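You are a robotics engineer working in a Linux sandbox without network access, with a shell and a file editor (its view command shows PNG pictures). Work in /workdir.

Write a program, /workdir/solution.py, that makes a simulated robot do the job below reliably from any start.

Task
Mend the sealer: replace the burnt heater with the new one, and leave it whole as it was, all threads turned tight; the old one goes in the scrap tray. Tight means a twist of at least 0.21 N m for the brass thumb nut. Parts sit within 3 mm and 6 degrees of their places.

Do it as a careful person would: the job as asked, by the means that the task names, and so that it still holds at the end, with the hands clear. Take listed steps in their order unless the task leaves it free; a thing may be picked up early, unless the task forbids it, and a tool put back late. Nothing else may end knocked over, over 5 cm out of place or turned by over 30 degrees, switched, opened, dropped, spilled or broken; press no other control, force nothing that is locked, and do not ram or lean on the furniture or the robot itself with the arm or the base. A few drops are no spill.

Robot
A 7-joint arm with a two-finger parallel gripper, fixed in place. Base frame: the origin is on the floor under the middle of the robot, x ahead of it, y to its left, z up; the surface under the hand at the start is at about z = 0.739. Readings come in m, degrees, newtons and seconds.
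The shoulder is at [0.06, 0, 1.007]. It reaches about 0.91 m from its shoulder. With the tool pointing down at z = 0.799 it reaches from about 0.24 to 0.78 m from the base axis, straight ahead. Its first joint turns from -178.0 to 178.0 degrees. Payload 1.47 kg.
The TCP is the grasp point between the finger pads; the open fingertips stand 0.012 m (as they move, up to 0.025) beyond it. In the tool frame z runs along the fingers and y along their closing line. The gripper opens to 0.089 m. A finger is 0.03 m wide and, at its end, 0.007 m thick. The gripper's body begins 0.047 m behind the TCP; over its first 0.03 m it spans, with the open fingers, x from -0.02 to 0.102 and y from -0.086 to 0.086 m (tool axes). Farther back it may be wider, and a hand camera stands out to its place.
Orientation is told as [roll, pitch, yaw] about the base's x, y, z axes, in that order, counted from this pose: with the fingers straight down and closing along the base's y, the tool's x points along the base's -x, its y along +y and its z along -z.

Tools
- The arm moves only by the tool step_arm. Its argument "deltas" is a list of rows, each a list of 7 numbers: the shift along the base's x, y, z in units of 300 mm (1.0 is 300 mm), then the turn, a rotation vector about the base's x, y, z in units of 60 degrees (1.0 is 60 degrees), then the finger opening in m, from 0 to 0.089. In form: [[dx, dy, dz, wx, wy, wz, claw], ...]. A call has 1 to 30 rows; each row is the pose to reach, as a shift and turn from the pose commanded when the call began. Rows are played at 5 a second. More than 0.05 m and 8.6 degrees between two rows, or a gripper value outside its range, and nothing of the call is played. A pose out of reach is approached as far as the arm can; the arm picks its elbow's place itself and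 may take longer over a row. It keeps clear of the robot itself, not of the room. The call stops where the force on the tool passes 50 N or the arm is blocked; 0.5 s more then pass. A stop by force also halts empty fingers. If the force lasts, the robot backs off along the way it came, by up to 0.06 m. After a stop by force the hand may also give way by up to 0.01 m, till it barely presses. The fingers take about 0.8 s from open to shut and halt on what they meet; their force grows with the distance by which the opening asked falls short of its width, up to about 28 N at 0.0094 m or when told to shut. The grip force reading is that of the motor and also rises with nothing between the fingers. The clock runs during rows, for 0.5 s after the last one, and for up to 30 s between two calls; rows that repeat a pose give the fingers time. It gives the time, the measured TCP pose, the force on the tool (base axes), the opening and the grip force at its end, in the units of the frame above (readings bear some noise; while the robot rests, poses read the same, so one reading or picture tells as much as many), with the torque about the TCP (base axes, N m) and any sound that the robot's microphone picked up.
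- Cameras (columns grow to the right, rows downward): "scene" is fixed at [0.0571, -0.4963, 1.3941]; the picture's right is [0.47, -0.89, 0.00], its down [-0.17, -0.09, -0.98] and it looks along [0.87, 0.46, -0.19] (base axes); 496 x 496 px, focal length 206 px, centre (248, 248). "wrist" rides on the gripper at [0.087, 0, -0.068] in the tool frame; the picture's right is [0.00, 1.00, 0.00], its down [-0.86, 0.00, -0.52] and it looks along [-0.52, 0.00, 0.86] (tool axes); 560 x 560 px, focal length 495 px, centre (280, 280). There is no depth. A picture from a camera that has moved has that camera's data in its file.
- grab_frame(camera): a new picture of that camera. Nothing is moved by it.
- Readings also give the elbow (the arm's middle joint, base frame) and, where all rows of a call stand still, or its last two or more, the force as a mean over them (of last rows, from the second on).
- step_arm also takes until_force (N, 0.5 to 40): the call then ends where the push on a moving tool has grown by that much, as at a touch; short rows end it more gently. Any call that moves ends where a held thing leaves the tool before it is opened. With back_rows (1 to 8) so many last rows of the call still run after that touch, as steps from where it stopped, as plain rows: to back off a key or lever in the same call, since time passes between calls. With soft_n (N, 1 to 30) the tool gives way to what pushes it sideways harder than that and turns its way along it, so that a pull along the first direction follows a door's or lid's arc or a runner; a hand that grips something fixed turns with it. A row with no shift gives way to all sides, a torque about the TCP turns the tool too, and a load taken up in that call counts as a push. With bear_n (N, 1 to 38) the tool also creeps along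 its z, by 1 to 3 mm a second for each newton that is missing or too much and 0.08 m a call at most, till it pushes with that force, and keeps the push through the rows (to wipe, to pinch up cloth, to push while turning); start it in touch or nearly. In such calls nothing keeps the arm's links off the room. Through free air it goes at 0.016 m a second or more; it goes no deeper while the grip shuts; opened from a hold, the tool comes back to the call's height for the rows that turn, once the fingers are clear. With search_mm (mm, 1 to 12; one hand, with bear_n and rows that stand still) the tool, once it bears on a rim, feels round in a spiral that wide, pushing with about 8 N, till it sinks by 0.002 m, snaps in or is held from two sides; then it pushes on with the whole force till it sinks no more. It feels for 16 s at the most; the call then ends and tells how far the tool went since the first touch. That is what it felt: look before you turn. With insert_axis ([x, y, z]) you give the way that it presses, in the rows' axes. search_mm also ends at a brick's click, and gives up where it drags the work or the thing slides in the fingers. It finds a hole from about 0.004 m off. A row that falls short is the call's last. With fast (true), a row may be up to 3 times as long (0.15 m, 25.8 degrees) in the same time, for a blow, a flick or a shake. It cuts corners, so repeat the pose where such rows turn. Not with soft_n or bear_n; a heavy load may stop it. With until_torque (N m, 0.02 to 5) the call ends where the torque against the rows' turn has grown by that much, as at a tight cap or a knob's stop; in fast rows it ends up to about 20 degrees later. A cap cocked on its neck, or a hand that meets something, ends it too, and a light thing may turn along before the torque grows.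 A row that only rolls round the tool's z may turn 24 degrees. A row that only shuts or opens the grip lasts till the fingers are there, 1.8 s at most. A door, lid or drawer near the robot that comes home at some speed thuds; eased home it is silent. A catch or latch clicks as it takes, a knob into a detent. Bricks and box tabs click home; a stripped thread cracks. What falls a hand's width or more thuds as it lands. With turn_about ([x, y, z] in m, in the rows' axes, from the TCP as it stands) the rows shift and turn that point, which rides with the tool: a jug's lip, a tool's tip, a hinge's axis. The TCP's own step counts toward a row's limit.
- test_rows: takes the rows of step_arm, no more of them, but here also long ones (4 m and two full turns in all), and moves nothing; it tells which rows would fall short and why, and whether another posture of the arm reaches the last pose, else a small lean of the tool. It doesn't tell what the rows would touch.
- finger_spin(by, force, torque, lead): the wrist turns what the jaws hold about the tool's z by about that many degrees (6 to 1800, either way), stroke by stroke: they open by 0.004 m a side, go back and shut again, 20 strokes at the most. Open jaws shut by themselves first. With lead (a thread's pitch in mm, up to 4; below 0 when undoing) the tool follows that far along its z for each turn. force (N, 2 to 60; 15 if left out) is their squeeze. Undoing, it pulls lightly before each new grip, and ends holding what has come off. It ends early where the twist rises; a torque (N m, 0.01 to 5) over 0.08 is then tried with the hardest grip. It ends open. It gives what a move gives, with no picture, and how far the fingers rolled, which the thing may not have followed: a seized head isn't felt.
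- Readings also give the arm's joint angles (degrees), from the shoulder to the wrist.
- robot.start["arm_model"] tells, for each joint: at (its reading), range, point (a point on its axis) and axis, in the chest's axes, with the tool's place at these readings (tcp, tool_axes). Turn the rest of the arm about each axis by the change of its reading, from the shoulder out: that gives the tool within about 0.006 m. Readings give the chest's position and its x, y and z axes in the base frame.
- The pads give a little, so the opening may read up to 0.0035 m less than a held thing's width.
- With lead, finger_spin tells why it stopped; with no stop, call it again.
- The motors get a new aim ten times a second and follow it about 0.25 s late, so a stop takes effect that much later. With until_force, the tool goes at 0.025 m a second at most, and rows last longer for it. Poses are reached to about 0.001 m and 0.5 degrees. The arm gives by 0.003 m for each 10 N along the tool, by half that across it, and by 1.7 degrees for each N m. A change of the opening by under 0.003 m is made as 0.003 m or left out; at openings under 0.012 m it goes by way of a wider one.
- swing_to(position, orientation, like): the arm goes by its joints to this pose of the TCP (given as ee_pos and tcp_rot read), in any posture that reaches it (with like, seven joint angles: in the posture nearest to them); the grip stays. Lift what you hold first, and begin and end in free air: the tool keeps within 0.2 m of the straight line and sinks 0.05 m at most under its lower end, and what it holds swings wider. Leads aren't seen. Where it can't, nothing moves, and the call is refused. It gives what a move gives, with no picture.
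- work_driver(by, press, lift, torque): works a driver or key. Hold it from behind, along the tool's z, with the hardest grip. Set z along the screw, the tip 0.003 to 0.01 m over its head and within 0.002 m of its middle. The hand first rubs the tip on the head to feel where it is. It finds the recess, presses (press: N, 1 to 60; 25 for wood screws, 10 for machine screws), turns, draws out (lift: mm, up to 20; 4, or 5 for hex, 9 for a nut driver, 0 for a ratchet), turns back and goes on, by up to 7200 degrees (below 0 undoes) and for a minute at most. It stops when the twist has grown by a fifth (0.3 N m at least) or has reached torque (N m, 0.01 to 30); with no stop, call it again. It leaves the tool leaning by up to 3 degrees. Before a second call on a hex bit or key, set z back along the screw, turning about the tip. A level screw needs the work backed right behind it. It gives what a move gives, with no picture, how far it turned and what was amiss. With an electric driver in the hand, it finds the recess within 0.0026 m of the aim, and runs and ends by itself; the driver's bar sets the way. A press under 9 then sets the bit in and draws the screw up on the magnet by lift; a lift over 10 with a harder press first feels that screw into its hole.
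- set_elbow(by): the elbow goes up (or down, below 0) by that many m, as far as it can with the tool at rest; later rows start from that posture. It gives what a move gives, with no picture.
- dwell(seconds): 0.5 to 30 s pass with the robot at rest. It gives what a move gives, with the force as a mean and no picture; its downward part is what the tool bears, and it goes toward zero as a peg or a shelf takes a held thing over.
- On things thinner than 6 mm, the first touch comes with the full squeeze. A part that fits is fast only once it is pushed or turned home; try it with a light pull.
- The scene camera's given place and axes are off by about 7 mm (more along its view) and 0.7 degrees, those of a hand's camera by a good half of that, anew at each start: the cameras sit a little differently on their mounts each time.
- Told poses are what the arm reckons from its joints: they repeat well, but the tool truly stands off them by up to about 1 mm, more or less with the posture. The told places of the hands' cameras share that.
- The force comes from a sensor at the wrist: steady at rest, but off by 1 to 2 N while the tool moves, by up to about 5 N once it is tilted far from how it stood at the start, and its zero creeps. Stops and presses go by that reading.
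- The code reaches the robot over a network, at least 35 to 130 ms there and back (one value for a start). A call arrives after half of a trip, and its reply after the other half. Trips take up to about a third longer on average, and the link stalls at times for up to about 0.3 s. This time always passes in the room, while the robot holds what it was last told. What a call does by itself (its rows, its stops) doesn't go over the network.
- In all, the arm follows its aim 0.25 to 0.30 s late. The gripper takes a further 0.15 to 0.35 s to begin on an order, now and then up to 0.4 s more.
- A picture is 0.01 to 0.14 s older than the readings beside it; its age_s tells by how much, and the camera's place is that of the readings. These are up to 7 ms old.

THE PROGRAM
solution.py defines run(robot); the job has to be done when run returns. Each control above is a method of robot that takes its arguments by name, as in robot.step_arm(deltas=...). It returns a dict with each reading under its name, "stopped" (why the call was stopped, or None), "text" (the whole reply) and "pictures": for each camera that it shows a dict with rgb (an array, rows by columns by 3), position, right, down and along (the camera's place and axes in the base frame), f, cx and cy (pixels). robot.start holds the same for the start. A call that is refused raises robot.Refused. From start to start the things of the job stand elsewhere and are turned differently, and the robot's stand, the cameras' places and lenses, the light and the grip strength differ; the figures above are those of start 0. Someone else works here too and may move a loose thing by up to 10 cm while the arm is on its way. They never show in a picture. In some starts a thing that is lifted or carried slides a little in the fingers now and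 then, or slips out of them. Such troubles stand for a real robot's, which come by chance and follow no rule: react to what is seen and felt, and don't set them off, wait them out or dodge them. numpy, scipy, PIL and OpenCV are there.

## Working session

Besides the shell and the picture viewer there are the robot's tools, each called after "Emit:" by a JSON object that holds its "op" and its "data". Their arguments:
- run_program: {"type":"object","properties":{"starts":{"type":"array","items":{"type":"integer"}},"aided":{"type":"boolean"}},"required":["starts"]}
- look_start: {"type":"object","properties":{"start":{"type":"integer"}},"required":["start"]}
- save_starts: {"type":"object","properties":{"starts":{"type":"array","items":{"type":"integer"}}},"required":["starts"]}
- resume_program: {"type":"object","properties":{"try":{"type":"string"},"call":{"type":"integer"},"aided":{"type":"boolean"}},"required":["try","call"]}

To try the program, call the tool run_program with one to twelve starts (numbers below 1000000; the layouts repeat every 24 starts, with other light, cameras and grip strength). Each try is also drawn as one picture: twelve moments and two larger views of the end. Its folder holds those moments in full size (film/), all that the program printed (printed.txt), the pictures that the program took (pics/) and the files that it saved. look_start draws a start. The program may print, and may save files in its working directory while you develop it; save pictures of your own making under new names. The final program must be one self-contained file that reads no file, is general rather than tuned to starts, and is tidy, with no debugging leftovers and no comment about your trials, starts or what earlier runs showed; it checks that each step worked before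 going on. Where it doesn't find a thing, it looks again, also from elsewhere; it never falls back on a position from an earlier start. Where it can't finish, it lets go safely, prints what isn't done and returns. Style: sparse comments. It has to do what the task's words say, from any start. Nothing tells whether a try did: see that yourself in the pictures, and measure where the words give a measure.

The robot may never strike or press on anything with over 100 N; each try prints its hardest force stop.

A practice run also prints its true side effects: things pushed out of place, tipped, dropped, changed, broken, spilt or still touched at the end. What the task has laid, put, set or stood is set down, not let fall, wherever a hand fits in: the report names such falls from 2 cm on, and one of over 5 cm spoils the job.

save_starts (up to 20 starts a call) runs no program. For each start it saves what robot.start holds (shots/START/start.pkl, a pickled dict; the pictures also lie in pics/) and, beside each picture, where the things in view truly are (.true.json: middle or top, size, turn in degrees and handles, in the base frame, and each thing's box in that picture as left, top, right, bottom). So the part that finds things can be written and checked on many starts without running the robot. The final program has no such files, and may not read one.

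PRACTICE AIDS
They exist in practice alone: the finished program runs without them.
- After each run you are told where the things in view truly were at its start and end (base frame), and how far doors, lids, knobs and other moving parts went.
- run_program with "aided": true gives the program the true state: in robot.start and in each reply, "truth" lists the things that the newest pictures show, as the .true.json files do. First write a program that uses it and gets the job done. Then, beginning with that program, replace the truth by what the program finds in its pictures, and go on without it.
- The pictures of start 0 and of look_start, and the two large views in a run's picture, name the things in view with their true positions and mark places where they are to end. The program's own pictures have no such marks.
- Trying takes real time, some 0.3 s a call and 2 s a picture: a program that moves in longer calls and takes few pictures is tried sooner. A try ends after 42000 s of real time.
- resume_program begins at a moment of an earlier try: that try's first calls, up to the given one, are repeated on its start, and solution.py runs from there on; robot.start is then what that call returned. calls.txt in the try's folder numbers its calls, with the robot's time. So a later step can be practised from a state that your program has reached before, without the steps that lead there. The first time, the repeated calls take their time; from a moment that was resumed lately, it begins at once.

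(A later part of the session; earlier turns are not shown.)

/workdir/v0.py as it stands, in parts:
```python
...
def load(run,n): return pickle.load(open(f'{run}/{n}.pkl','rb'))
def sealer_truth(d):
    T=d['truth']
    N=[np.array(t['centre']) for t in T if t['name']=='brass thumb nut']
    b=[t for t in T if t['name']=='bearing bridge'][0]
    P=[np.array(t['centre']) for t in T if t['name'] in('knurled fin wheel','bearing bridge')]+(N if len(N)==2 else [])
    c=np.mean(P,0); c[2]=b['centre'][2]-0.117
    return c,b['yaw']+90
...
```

View /workdir/pics/m1.png

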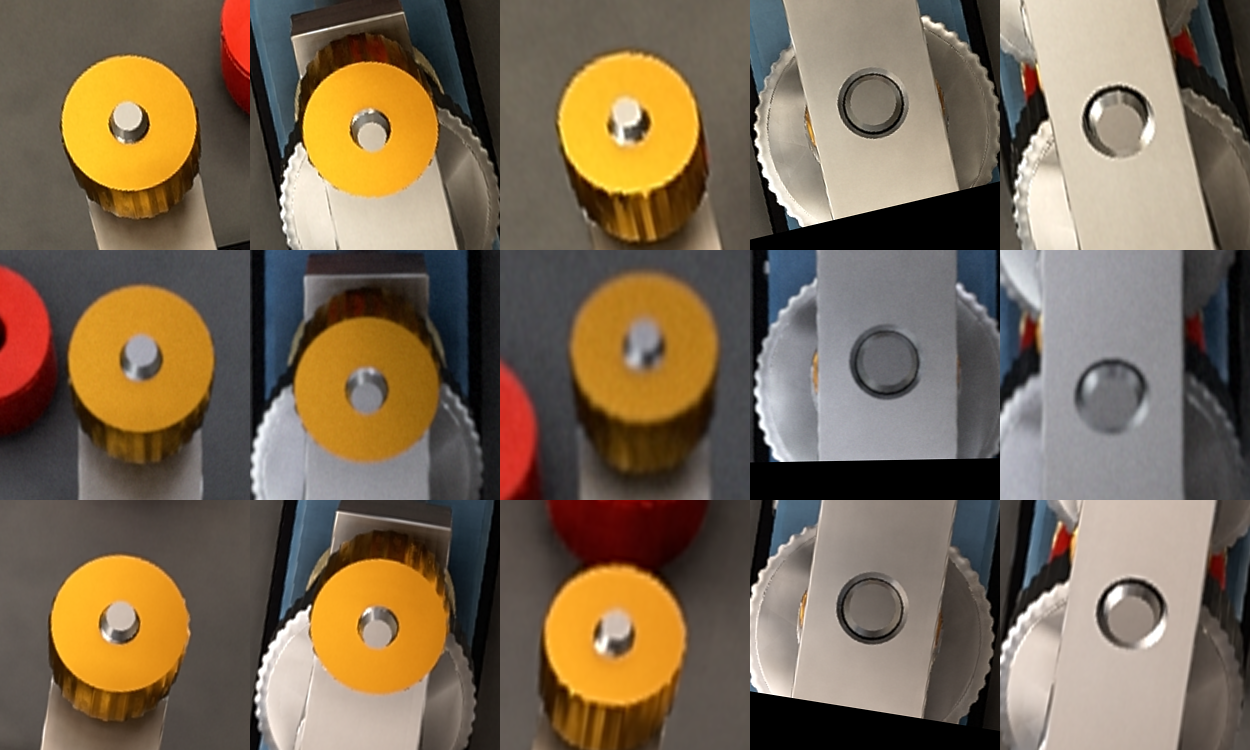

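```bash
mkdir -p /workdir/src; cd /workdir; cat > src/a_head.py <<'E'
"""Replace the burnt heater of the fin wheel sealer."""
from collections import namedtuple
from itertools import combinations

import cv2
import numpy as np
from scipy import ndimage
from scipy.optimize import least_squares
from scipy.spatial.transform import Rotation

UP = np.array([0.0, 0.0, 1.0])
DOWN = np.diag([-1.0, 1.0, -1.0])
OPEN = 0.089
BENCH_GUESS = 0.74

# The sealer, in metres from its middle and above the bench.
STUD_U, SHAFT_U = 0.1, 0.0345
BASE_TOP, BRIDGE_TOP, NUT_TOP, STUD_TOP = 0.04, 0.122, 0.137, 0.139
NUT_RIM, BEARING_RIM = 0.0137, 0.007


class Failure(Exception):
    """A step that could not be done."""


def turn(vector):
    return Rotation.from_rotvec(vector, degrees=True).as_matrix()


def turn_between(start, end):
    return Rotation.from_matrix(end @ start.T).as_rotvec(degrees=True)


def heading(yaw):
    return turn(UP * yaw)[:, 0]


def yaw_of(vector):
    return float(np.degrees(np.arctan2(vector[1], vector[0])))


def wrap(angle, period=360.0):
    return (angle + period / 2) % period - period / 2


def hand_axes(yaw, lean=0.0):
    """Tool axes with the camera facing yaw; lean swings the fingertips to the camera's side."""
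    return turn(UP * yaw) @ turn([0.0, lean, 0.0]) @ DOWN


def tip_length(gap):
    """How far the fingertips stand beyond the TCP; they move on an arc."""
    return np.sqrt(0.055 ** 2 - (gap / 2 - 0.009) ** 2) - 0.03


def circle(radius, count=72):
    """Points and outward normals of a circle in the x-y plane."""
    angles = np.linspace(0, 2 * np.pi, count, endpoint=False)
    normals = np.stack([np.cos(angles), np.sin(angles), 0 * angles], -1)
    return radius * normals, normals


def polygon(corners, spacing):
    """Points and outward normals along a counter-clockwise polygon in the x-y plane."""
    points, normals = [], []
    for a, b in zip(corners, np.roll(corners, -1, 0)):
        length = np.linalg.norm(b - a)
        for t in np.linspace(0, 1, int(length / spacing) + 3)[1:-1]:
            points.append([*(a + t * (b - a)), 0.0])
            normals.append([(b - a)[1] / length, (a - b)[0] / length, 0.0])
    return np.array(points), np.array(normals)


def rectangle(length, width, spacing):
    return polygon(np.array([[1, 1], [-1, 1], [-1, -1], [1, -1]]) * [length / 2, width / 2], spacing)


def lattice(*axes):
    return np.stack(np.meshgrid(*axes, indexing="ij"), -1).reshape(-1, len(axes))
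E
cat > src/b_view.py <<'E'


class View:
    """A wrist picture with the hand's pose; `mount` is the shared correction of the camera's seat."""

    def __init__(self, picture, tcp, axes, gap, mount):
        self.rgb = cv2.GaussianBlur(np.asarray(picture["rgb"], np.float32), (0, 0), 0.6)
        self.focal = picture["f"]
        self.middle = np.array([picture["cx"], picture["cy"]]) - 0.5
        self.told_eye = np.array(picture["position"], float)
        self.told_axes = np.array([picture["right"], picture["down"], picture["along"]], float).T
        self.tcp, self.tool, self.mount = tcp, axes, mount
        self.clear = np.ones(self.rgb.shape[:2], np.uint8)
        tip = tip_length(gap)
        for side in (-1, 1):
            inner = gap / 2 - 0.001
            pad = lattice([-0.017, 0.017], [inner, inner + 0.013], [tip - 0.04, tip + 0.002])
            link = lattice([-0.019, 0.019], [inner, inner + 0.04], [-0.04, tip - 0.035])
            for box in (pad, link):
                pixels = self.project(tcp + box * [1, side, 1] @ axes.T)
                cv2.fillConvexPoly(self.clear, cv2.convexHull(pixels.astype(np.int32)), 0)

    @property
    def eye(self):
        return self.told_eye + self.told_axes @ self.mount[:3]

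    @property
    def axes(self):
        return self.told_axes @ turn(self.mount[3:])

    def project(self, points):
        local = (points - self.eye) @ self.axes
        return self.middle + self.focal * local[..., :2] / np.maximum(local[..., 2:], 0.005)

    def ground(self, pixels, height):
        """Where the rays through these pixels meet a level plane."""
        flat = (pixels - self.middle) / self.focal
        rays = np.concatenate([flat, np.ones_like(flat[..., :1])], -1) @ self.axes.T
        return self.eye + rays * (height - self.eye[2]) / rays[..., 2:]

    def sample(self, points):
        """Colours at these points, and which of them are in sight."""
        pixels = self.project(points).astype(np.float32)
        grid = pixels if pixels.ndim == 3 else pixels[None]
        colours = cv2.remap(self.rgb, grid, None, cv2.INTER_CUBIC, borderMode=cv2.BORDER_REPLICATE)
        seen = cv2.remap(self.clear, grid, None, cv2.INTER_NEAREST) > 0
        return colours.reshape(points.shape), seen.reshape(points.shape[:-1])


def level_grid(centre, half, cell):
    steps = np.arange(-half, half + cell / 2, cell)
    return centre + lattice(steps, steps, [0.0]).reshape(len(steps), len(steps), 3)


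def is_yellow(rgb):
    r, g, b = np.moveaxis(rgb, -1, 0)
    return (r > 45) & (g > 0.42 * r) & (g < 1.05 * r) & (b < 0.62 * g) & (b < 0.5 * r)


def is_red(rgb):
    r, g, b = np.moveaxis(rgb, -1, 0)
    return (r > 60) & (g < 0.42 * r) & (b < 0.45 * r) & (g - b < 0.17 * r)


def is_blue(rgb):
    r, g, b = np.moveaxis(rgb, -1, 0)
    return (b > 35) & (b > 1.25 * r) & (g > 1.1 * r)


def is_dark(rgb):
    return rgb.max(-1) < 75


def is_grey(rgb):
    return rgb.min(-1) > 0.6 * rgb.max(-1)


def shifted_sum(maps, layers, offsets):
    """Sum of maps[layer], each read at its offset."""
    pad = int(np.abs(offsets).max()) + 1
    padded = np.pad(maps, ((0, 0), (pad, pad), (pad, pad)))
    rows, cols = maps.shape[1:]
    total = np.zeros((rows, cols), np.float32)
    for layer, (i, j) in zip(layers, np.rint(offsets).astype(int) + pad):
        total += padded[layer, i:i + rows, j:j + cols]
    return total


def match_outline(view, outline, face, colour, centre, half, cell, yaws=(0.0,), count=3):
    """Best (score, place, yaw) of a level outline near centre whose face points have that colour."""
    points, normals = outline
    grid = level_grid(centre, half + np.linalg.norm(points, axis=1).max(), cell)
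    rgb, seen = view.sample(grid)
    tone = np.log(cv2.GaussianBlur(rgb, (0, 0), 0.7).clip(0) + 25)
    down, across = np.gradient(tone, axis=(0, 1))
    inside = ndimage.binary_erosion(seen, iterations=2)
    edges = []
    for angle in np.arange(16) * np.pi / 16:
        along = np.linalg.norm(down * np.cos(angle) + across * np.sin(angle), axis=-1)
        aside = np.linalg.norm(across * np.cos(angle) - down * np.sin(angle), axis=-1)
        strength = (along - 2 * aside).clip(0)
        edges.append(np.where(inside, strength / (strength + 0.04), 0.25))
    edges = np.array(edges, np.float32)
    tinted = np.where(seen, colour(rgb), 0.5).astype(np.float32)[None]
    best, best_yaw = np.zeros(seen.shape), np.zeros(seen.shape)
    for yaw in yaws:
        spin = turn(UP * yaw).T
        facing = normals @ spin
        layers = np.rint(np.arctan2(facing[:, 1], facing[:, 0]) * 16 / np.pi).astype(int) % 16
        score = shifted_sum(edges, layers, (points @ spin)[:, :2] / cell) / len(points)
        score *= shifted_sum(tinted, [0] * len(face), (face @ spin)[:, :2] / cell) / len(face)
        best_yaw[score > best] = yaw
        best = np.maximum(best, score)
    peaks = np.argwhere((best == ndimage.maximum_filter(best, int(0.02 / cell))) & (best > 0.2))
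    peaks = sorted(map(tuple, peaks), key=lambda at: -best[at])[:count]
    return [(best[at], grid[at], best_yaw[at]) for at in peaks]


def trace_edges(view, points, normals, span):
    """For each point the offset along its normal to the clearest edge, and that edge's strength."""
    steps = np.linspace(-span, span, 41)
    rgb, seen = view.sample(points[:, None] + normals[:, None] * steps[:, None])
    slope = ndimage.gaussian_filter1d(np.sqrt(rgb.clip(0) + 10), 1.5, axis=1, order=1, mode="nearest")
    pixel = np.linalg.norm(points - view.eye, axis=1) / view.focal
    slope = np.linalg.norm(slope, axis=-1) * pixel[:, None] / (steps[1] - steps[0])
    best = np.argmax(slope * (1 - 0.5 * (steps / span) ** 2), axis=1)
    rows = np.arange(len(points))
    for _ in range(4):
        best = best.clip(1, len(steps) - 2)
        best += np.argmax(slope[rows[:, None], best[:, None] + [-1, 0, 1]], axis=1) - 1
    peaked = (best > 0) & (best < len(steps) - 1)
    return steps[best], slope[rows, best] * peaked, seen.all(axis=1)


def fit_outline(view, outline, place, yaw=0.0, turns=False, span=0.002):
    """Settle a level outline on the picture's edges: place, yaw and the share of it that fits."""
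    pixel = np.linalg.norm(place - view.eye) / view.focal
    growth, share = 0.0, 0.0
    for reach in (max(span, 3 * pixel), max(span / 2, 2.5 * pixel), 2.5 * pixel):
        points, normals = (part @ turn(UP * yaw).T for part in outline)
        offsets, strength, seen = trace_edges(view, place + points + growth * normals, normals, reach)
        used = seen & (strength > 0.12)
        if used.sum() < 0.25 * len(points):
            return place, yaw, 0.0
        terms = np.column_stack([normals[:, :2], np.ones(len(points)), np.cross(points, normals)[:, 2] * turns])
        weights = used.astype(float)
        for _ in range(8):
            step = np.linalg.lstsq(terms * weights[:, None], offsets * weights, rcond=None)[0]
            errors = (offsets - terms @ step) / pixel
            weights = used / np.sqrt(1 + (errors / 0.5) ** 2)
        place = place + [step[0], step[1], 0.0]
        growth += step[2]
        yaw += np.degrees(step[3])
        share = (used & (np.abs(errors) < 1.2)).sum() / max(seen.sum(), 0.6 * len(points))
    return place, yaw, share


class Sealer:
    """The sealer's frame: origin on the bench, yaw facing away from the robot, u to the left."""

    def __init__(self, origin, yaw):
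        self.origin, self.yaw = np.array(origin, float), yaw

    def at(self, u=0.0, back=0.0, height=0.0):
        return self.origin + heading(self.yaw + 90) * u + heading(self.yaw) * back + UP * height

    def points(self, local):
        return self.origin + local @ np.array([heading(self.yaw + 90), heading(self.yaw), UP])


def spot_sealer(view, bench):
    """Two brass nuts the right way apart over a blue base: (score, Sealer), or None."""
    centre = view.ground(view.middle, bench + NUT_TOP)
    nuts = match_outline(view, circle(NUT_RIM, 32), circle(0.009, 12)[0], is_yellow, centre, 0.33, 0.0015, count=12)
    base = lattice([-0.1, -0.09, -0.08, 0.08, 0.09, 0.1], [-0.028, -0.02, 0.02, 0.028], [BASE_TOP])
    found = []
    for (first, a, _), (second, b, _) in combinations(nuts, 2):
        if abs(np.linalg.norm(a - b) - 2 * STUD_U) > 0.014:
            continue
        origin = (a + b) / 2 - UP * NUT_TOP
        sealer = Sealer(origin, yaw_of(origin) + wrap(yaw_of(a - b) + 90 - yaw_of(origin), 180))
        rgb, seen = view.sample(sealer.points(base))
        blue = np.mean(is_blue(rgb) & seen)
        if blue > 0.3 and min(first, second) > 0.4:
            found.append((first + second + blue, sealer))
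    return max(found, key=lambda entry: entry[0], default=None)


def calibrate(views, sealer, mount, height_known):
    """Fit the camera's seat and the sealer's pose to the nuts and bearings; gives the error in pixels."""
    marks = [(u, NUT_TOP, NUT_RIM) for u in (-STUD_U, STUD_U)]
    bearings = [(u, BRIDGE_TOP, BEARING_RIM) for u in (-SHAFT_U, SHAFT_U)]
    bench = sealer.origin[2]
    error = np.inf
    for rough in (True, False):
        sightings = []
        for view in views:
            for u, height, radius in marks if rough else marks + bearings:
                place = sealer.at(u, 0, height)
                if rough:
                    found = match_outline(view, circle(radius, 32), circle(0.009, 12)[0], is_yellow, place, 0.025, 0.001)
                    if not found or found[0][0] < 0.4:
                        continue
                    place = found[0][1]
                place, _, share = fit_outline(view, circle(radius), place, span=0.002 if rough else 0.0008)
                if share > 0.6 and view.sample(place + circle(radius)[0])[1].mean() > 0.85:
                    sightings.append((view, u, height, view.project(place), 1.0 if height == NUT_TOP else 0.4))
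        if len(sightings) < max(3, len(views)):
            return np.inf

        def misfit(state):
            mount[:], sealer.origin[:], sealer.yaw = state[:6], state[6:9], state[9]
            seen = [(view.project(sealer.at(u, 0, height)) - pixel) * weight
                    for view, u, height, pixel, weight in sightings]
            beliefs = [state[:3] / 0.006, state[3:6] / 0.6, [(state[8] - bench) / (0.0001 if height_known else 0.015)]]
            return np.concatenate(seen + beliefs)

        fit = least_squares(misfit, [*mount, *sealer.origin, sealer.yaw], loss="soft_l1",
                            x_scale=[0.001] * 3 + [0.3] * 3 + [0.001] * 3 + [0.3])
        error = np.sqrt(np.mean(misfit(fit.x)[:2 * len(sightings)] ** 2))
    return error
E
cat > t1.py <<'E'
exec(open('src/a_head.py').read()+open('src/b_view.py').read())
from v0 import load,sealer_truth
import time
np.set_printoptions(precision=2,suppress=True,linewidth=200)
for s in range(12):
    run=f'runs/007_start{s}'; mount=np.zeros(6)
    def V(n):
        d=load(run,n); return View(d['pic'],d['pos'],d['rot'],d['gap'],mount)
    c,y=sealer_truth(load(run,'cA'))
    t=time.time()
    f=[spot_sealer(V(f'sv{a}'),0.74) for a in [-80,-52,-24,4,32,60]]
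    f=[x for x in f if x]
    S=max(f,key=lambda e:e[0])[1]
    o=f'{s} '+' '.join(f'{a:.2f}:{np.linalg.norm((b.origin-c)[:2])*1000:.0f}' for a,b in f)
    e=calibrate([V('front'),V('cA')],S,mount,False); o+=f' | {e:.2f} {(S.origin-c)*1000}'
    vs=[V(n) for n in ('front','cA','cB','cC','cD','cE','cF')]
    e=calibrate(vs,S,mount,False); o+=f' | {e:.2f} {(S.origin-c)*1000}'
    S.origin[2]=load(run,'touch')['pos'][2]-0.1467
    e=calibrate(vs[1:],S,mount,True); o+=f' | {e:.2f} {(S.origin-c)*1000} {S.yaw-y:.2f} {mount[:3]*1000} {mount[3:]}'
    print(o,f'{time.time()-t:.1f}s')
E
python3 t1.py
```

```text
0 2.42:6 | 0.21 [-2.16  5.88 -2.71] | 0.26 [ 0.06 -0.11 -1.11] | 0.31 [ 0.05 -0.13 -0.6 ] 0.16 [ 1.61  0.01 -8.73] [ 0.64 -0.27 -0.49] 1.8s
1 2.61:4 | 0.21 [ 1.15 -3.57  2.13] | 0.33 [-0.03 -0.32  1.57] | 0.30 [-0.04 -0.29  0.8 ] -0.50 [-0.73  1.68  3.46] [ 0.04  0.21 -0.51] 1.7s
2 2.65:9 | 0.20 [-0.56 -0.09 -0.39] | 0.33 [-0.3   0.41 -0.69] | 0.32 [-0.28  0.39 -0.6 ] 0.35 [ 2.35 -0.11  0.27] [ 0.26  0.52 -0.02] 1.6sTraceback (most recent call last):
  File "/workdir/t1.py", line 13, in <module>
    S=max(f,key=lambda e:e[0])[1]
      ~~~^^^^^^^^^^^^^^^^^^^^^
ValueError: max() iterable argument is empty
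```

```bash
cd /workdir; cat > t2.py <<'E'
exec(open('src/a_head.py').read()+open('src/b_view.py').read())
from v0 import load,sealer_truth
np.set_printoptions(precision=2,suppress=True,linewidth=200)
for s in range(12):
    run=f'runs/007_start{s}'; mount=np.zeros(6)
    c,y=sealer_truth(load(run,'cA')); S=Sealer(c,y); o=str(s)
    for a in [-80,-52,-24,4,32,60]:
        d=load(run,f'sv{a}'); view=View(d['pic'],d['pos'],d['rot'],d['gap'],mount)
        centre = view.ground(view.middle, 0.74 + NUT_TOP)
        nuts = match_outline(view, circle(NUT_RIM, 32), circle(0.009, 12)[0], is_yellow, centre, 0.33, 0.0015, count=12)
        base = lattice([-0.1, -0.09, -0.08, 0.08, 0.09, 0.1], [-0.028, -0.02, 0.02, 0.028], [BASE_TOP])
        rgb,seen=view.sample(S.points(base))
        if nuts: o+=f' | {a}: '+' '.join(f"{sc:.2f}{'*' if min(np.linalg.norm((p-S.at(u))[:2]) for u in(-.1,.1))<0.02 else ''}" for sc,p,_ in nuts[:4])+f' b{np.mean(is_blue(rgb)&seen):.2f}'
    print(o)
E
python3 t2.py
```

```text
0 | -24: 0.84* b0.50 | 4: 0.84* 0.83* 0.35 0.32 b0.50 | 32: 0.35 0.33 0.30 0.30 b0.00
1 | -52: 0.20* b0.17 | -24: 0.81* 0.80* b0.75 | 4: 0.87* 0.36 0.32 0.30 b0.38 | 32: 0.38 0.35 0.29 0.28 b0.00
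2 | 4: 0.83* 0.23 b0.42 | 32: 0.84* 0.81* 0.32 0.24 b0.88 | 60: 0.43* 0.39 0.32 0.30 b0.42
3 | -24: 0.81* 0.32* b0.92 | 4: 0.85* 0.35 0.32 0.32 b0.54 | 32: 0.37 0.33 0.32 0.31 b0.00
4 | -52: 0.20* b0.12 | -24: 0.86* 0.82* b0.83 | 4: 0.85* 0.35 0.35 0.30 b0.46 | 32: 0.39 0.35 0.31 0.30 b0.00
5 | 4: 0.80* b0.25 | 32: 0.86* 0.85* 0.34 0.34 b0.75 | 60: 0.35 0.30 0.30 0.29 b0.00
6 | -52: 0.81* b0.33 | -24: 0.84* 0.76* 0.34 b0.88 | 4: 0.38* 0.34 0.34 0.33 b0.42 | 32: 0.34 0.33 0.30 0.22 b0.00
7 | -52: 0.82* b0.25 | -24: 0.86* 0.80* 0.33 0.32 b1.00 | 4: 0.36 0.34 0.34 0.32 b0.00
8 | -80: 0.83* 0.82* b0.75 | -52: 0.84* 0.35 0.32 0.31 b0.50 | -24: 0.35 0.34 0.34 0.34 b0.00 | 4: 0.23 b0.00
9 | -80: 0.83* b0.25 | -52: 0.82* 0.80* 0.38 0.32 b0.25 | -24: 0.35 0.35 0.31 0.30 b0.21 | 4: 0.38 b0.00
10 | 4: 0.86* 0.77* b0.50 | 32: 0.87* 0.37 0.33 0.32 b1.00 | 60: 0.41 0.37 0.33 0.32 b0.00
11 | 4: 0.59* b0.08 | 32: 0.85* 0.82* 0.39 b1.00 | 60: 0.86* 0.36 0.33 0.31 b0.50
```

```bash
cd /workdir; python3 - <<'E'
s=open('src/b_view.py').read()
s=s.replace('''def __init__(self, picture, tcp, axes, gap, mount):
        self.rgb = cv2.GaussianBlur(np.asarray(picture["rgb"], np.float32), (0, 0), 0.6)''','''def __init__(self, picture, tcp, axes, gap, mount):
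        self.rgb = white_balanced(cv2.GaussianBlur(np.asarray(picture["rgb"], np.float32), (0, 0), 0.6))''')
s=s.replace('''class View:''','''def white_balanced(rgb):
    """Take out the colour cast, judged by the nearly grey mid tones."""
    small = cv2.resize(rgb, (70, 70), interpolation=cv2.INTER_AREA).reshape(-1, 3)
    greys = small[(small.min(1) > 0.7 * small.max(1)) & (small.min(1) > 35) & (small.max(1) < 160)]
    if len(greys) < 100:
        return rgb
    return rgb / np.median(greys / greys.mean(1, keepdims=True), axis=0)


class View:''')
a=s.index('def spot_sealer'); b=s.index('def calibrate')
s=s[:a]+'''def spot_sealer(views, bench):
    """Two brass nuts the right way apart over a blue base, or None."""
    nuts = []
    for view in views:
        centre = view.ground(view.middle, bench + NUT_TOP)
        nuts += match_outline(view, circle(NUT_RIM, 32), circle(0.009, 12)[0], is_yellow, centre, 0.33, 0.0015)
    base = lattice([-0.1, -0.09, -0.08, 0.08, 0.09, 0.1], [-0.028, -0.02, 0.02, 0.028], [BASE_TOP])
    best, best_score = None, 0.0
    for (first, a, _), (second, b, _) in combinations(nuts, 2):
        misfit = abs(np.linalg.norm(a - b) - 2 * STUD_U)
        if misfit > 0.016 or min(first, second) < 0.5:
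            continue
        origin = (a + b) / 2 - UP * NUT_TOP
        sealer = Sealer(origin, yaw_of(origin) + wrap(yaw_of(a - b) + 90 - yaw_of(origin), 180))
        samples = [view.sample(sealer.points(base)) for view in views]
        blue = np.any([is_blue(rgb) & seen for rgb, seen in samples], axis=0).mean()
        if blue > 0.3 and first + second + blue - 10 * misfit > best_score:
            best, best_score = sealer, first + second + blue - 10 * misfit
    return best


class BenchMap:
    """Which cells of the bench around the sealer look bare, and where the leaflet stands."""

    CELL, HALF = 0.004, 0.6

    def __init__(self, views, sealer):
        self.grid = level_grid(sealer.origin, self.HALF, self.CELL)
        self.bare = np.zeros(self.grid.shape[:2], bool)
        self.white = self.bare.copy()
        near = np.linalg.norm(self.grid - sealer.origin, axis=-1) < 0.25
        samples = [view.sample(self.grid) for view in views]
        level = np.median(np.concatenate([rgb[seen & near].mean(-1) for rgb, seen in samples]))
        for rgb, seen in samples:
            tone = cv2.blur(rgb, (3, 3))
            light = tone.mean(-1)
            even = ndimage.morphological_gradient(light, 3) < 0.25 * level
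            neutral = tone.min(-1) > 0.8 * tone.max(-1)
            self.bare |= ndimage.binary_opening(seen & even & neutral & (light > 0.45 * level) & (light < 1.6 * level),
                                                iterations=2)
            self.white |= seen & is_grey(rgb) & (rgb.mean(-1) > 1.6 * level)
        labels = ndimage.label(self.bare)[0]
        self.bare = labels == np.bincount(labels[near & self.bare], minlength=2).argmax()
        hull = cv2.convexHull(np.argwhere(self.bare)[:, ::-1].astype(np.int32))
        top = cv2.fillConvexPoly(np.zeros(self.bare.shape, np.uint8), hull, 1)
        self.edge_distance = ndimage.distance_transform_edt(np.pad(top, 1))[1:-1, 1:-1] * self.CELL

    def margin(self, points):
        """How far these points lie inside the part of the bench that was seen."""
        cells = np.rint((points - self.grid[0, 0])[..., :2] / self.CELL).astype(int).clip(0, len(self.grid) - 1)
        return self.edge_distance[cells[..., 0], cells[..., 1]]

    def leaflet(self, facing):
        """Points on the leaflet's two sheets, found by its white front edge with bare bench around."""
        sheet = lattice([0.006, 0.012], np.linspace(-0.2, 0.2, 21), [0.0])
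        front = lattice([-0.02], np.linspace(-0.2, 0.2, 21), [0.0])
        ends = lattice([0.0, 0.01], [-0.26, -0.24, 0.24, 0.26], [0.0])
        maps = np.array([self.white, self.bare], np.float32)
        best = (0.0, None, None)
        for yaw in facing + np.arange(-40, 41, 2.0):
            white, before, beside = (shifted_sum(maps, [layer] * len(points), (points @ turn(UP * yaw).T)[:, :2] / self.CELL)
                                     / len(points) for layer, points in ((0, sheet), (1, front), (1, ends)))
            score = white * (0.3 + before) * (0.3 + beside) * (self.edge_distance > 0.0)
            if score.max() > best[0]:
                best = (score.max(), self.grid[np.unravel_index(score.argmax(), score.shape)], yaw)
        score, foot, yaw = best
        if score < 0.3:
            return np.zeros((0, 3))
        slope, along = lattice(np.linspace(-1, 1, 29), np.linspace(-0.22, 0.22, 23)).T
        return foot + np.column_stack([0.096 * (1 + slope), along, 0.265 * (1 - np.abs(slope))]) @ turn(UP * yaw).T


'''+s[b:]
open('src/b_view.py','w').write(s)
E
cat > t1.py <<'E'
exec(open('src/a_head.py').read()+open('src/b_view.py').read())
from v0 import load,sealer_truth
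import time
np.set_printoptions(precision=1,suppress=True,linewidth=200)
ims=[]
for s in range(12):
    run=f'runs/007_start{s}'; mount=np.zeros(6)
    def V(n):
        d=load(run,n); return View(d['pic'],d['pos'],d['rot'],d['gap'],mount)
    c,y=sealer_truth(load(run,'cA'))
    t=time.time()
    sv=[V(f'sv{a}') for a in [-80,-52,-24,4,32,60]]
    S=spot_sealer(sv,0.74)
    o=f'{s} {np.linalg.norm((S.origin-c)[:2])*1000:.0f}'
    e=calibrate([V('front'),V('cA')],S,mount,False); o+=f' | {e:.2f} {(S.origin-c)*1000}'
    vs=[V(n) for n in ('front','cA','cB','cC','cD','cE','cF')]
    e=calibrate(vs,S,mount,False); o+=f' | {e:.2f} {(S.origin-c)*1000}'
    B=BenchMap(sv,S); L=B.leaflet(S.yaw)
    lt=[t for t in load(run,'cA')['truth'] if t['name']=='leaflet'][0]
    print(o,(L.mean(0)-lt['centre'])*1000,f'{wrap(yaw_of(L[1]-L[0])-lt["yaw"],180):.0f}',f'{time.time()-t:.1f}s')
    ims.append(np.dstack([B.bare*200,B.white*200,(B.edge_distance>0.06)*120]).astype('u1'))
cv2.imwrite('pics/m1.png',cv2.resize(np.vstack([np.hstack(ims[:6]),np.hstack(ims[6:])]),None,fx=.7,fy=.7))
E
python3 t1.py
```

```text
0 5 | 0.23 [-2.1  5.8 -2.7] | 0.27 [ 0.1 -0.1 -1.2] [ -2.1 -28.3  -5.3] -1 2.0s
1 2 | 0.21 [ 1.1 -3.6  2.1] | 0.32 [-0.  -0.3  1.6] [-1.1  4.7 -3.5] -0 1.8s
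2 9 | 0.21 [-0.6 -0.1 -0.4] | 0.33 [-0.3  0.4 -0.6] [ 3.7 -6.8 -5.7] -1 1.8s
3 6 | 0.10 [-0.2  2.1 -0.4] | 0.30 [-0.1  0.2 -0.3] [  0.1 -12.   -5.3] -1 1.8s
4 3 | 0.16 [0.3 3.9 0. ] | 0.31 [-0.1  0.1 -0.1] [-3.6  6.4 -5.2] 0 1.8s
5 4 | 0.13 [-5.3  5.7  0.7] | 0.24 [0.3 0.3 1.3] [ 6.4 -4.5 -3.8] -2 1.9s
6 2 | 0.20 [-0.6  5.  -0.3] | 0.30 [-0.3 -0.2 -0.2] [-0.1 12.2 -5.3] 0 1.8s
7 1 | 0.09 [1.5 4.7 0.1] | 0.27 [-0.  -0.1  0.3] [-2.6 -0.6 -4.8] 0 1.8s
8 1 | 0.13 [ 0.7 -1.8 -0.5] | 0.43 [-0.  -0.2 -1. ] [ 0.9  4.5 -6.1] 0 1.7s
9 12 | 0.20 [ 0.5 -4.   2.1] | 0.39 [ 0.8 -0.1  1. ] [-7.3 -7.1 -3. ] -1 1.6s
10 3 | 0.16 [-1.2  4.   0.3] | 0.36 [0.4 0.6 0.5] [ 13.4 -20.1  -4.5] -2 1.6s
11 4 | 0.17 [-4.5  3.7  0.2] | 0.26 [-0.   0.   0.5] [-6.9 16.9 -4.5] -2 1.5s
```

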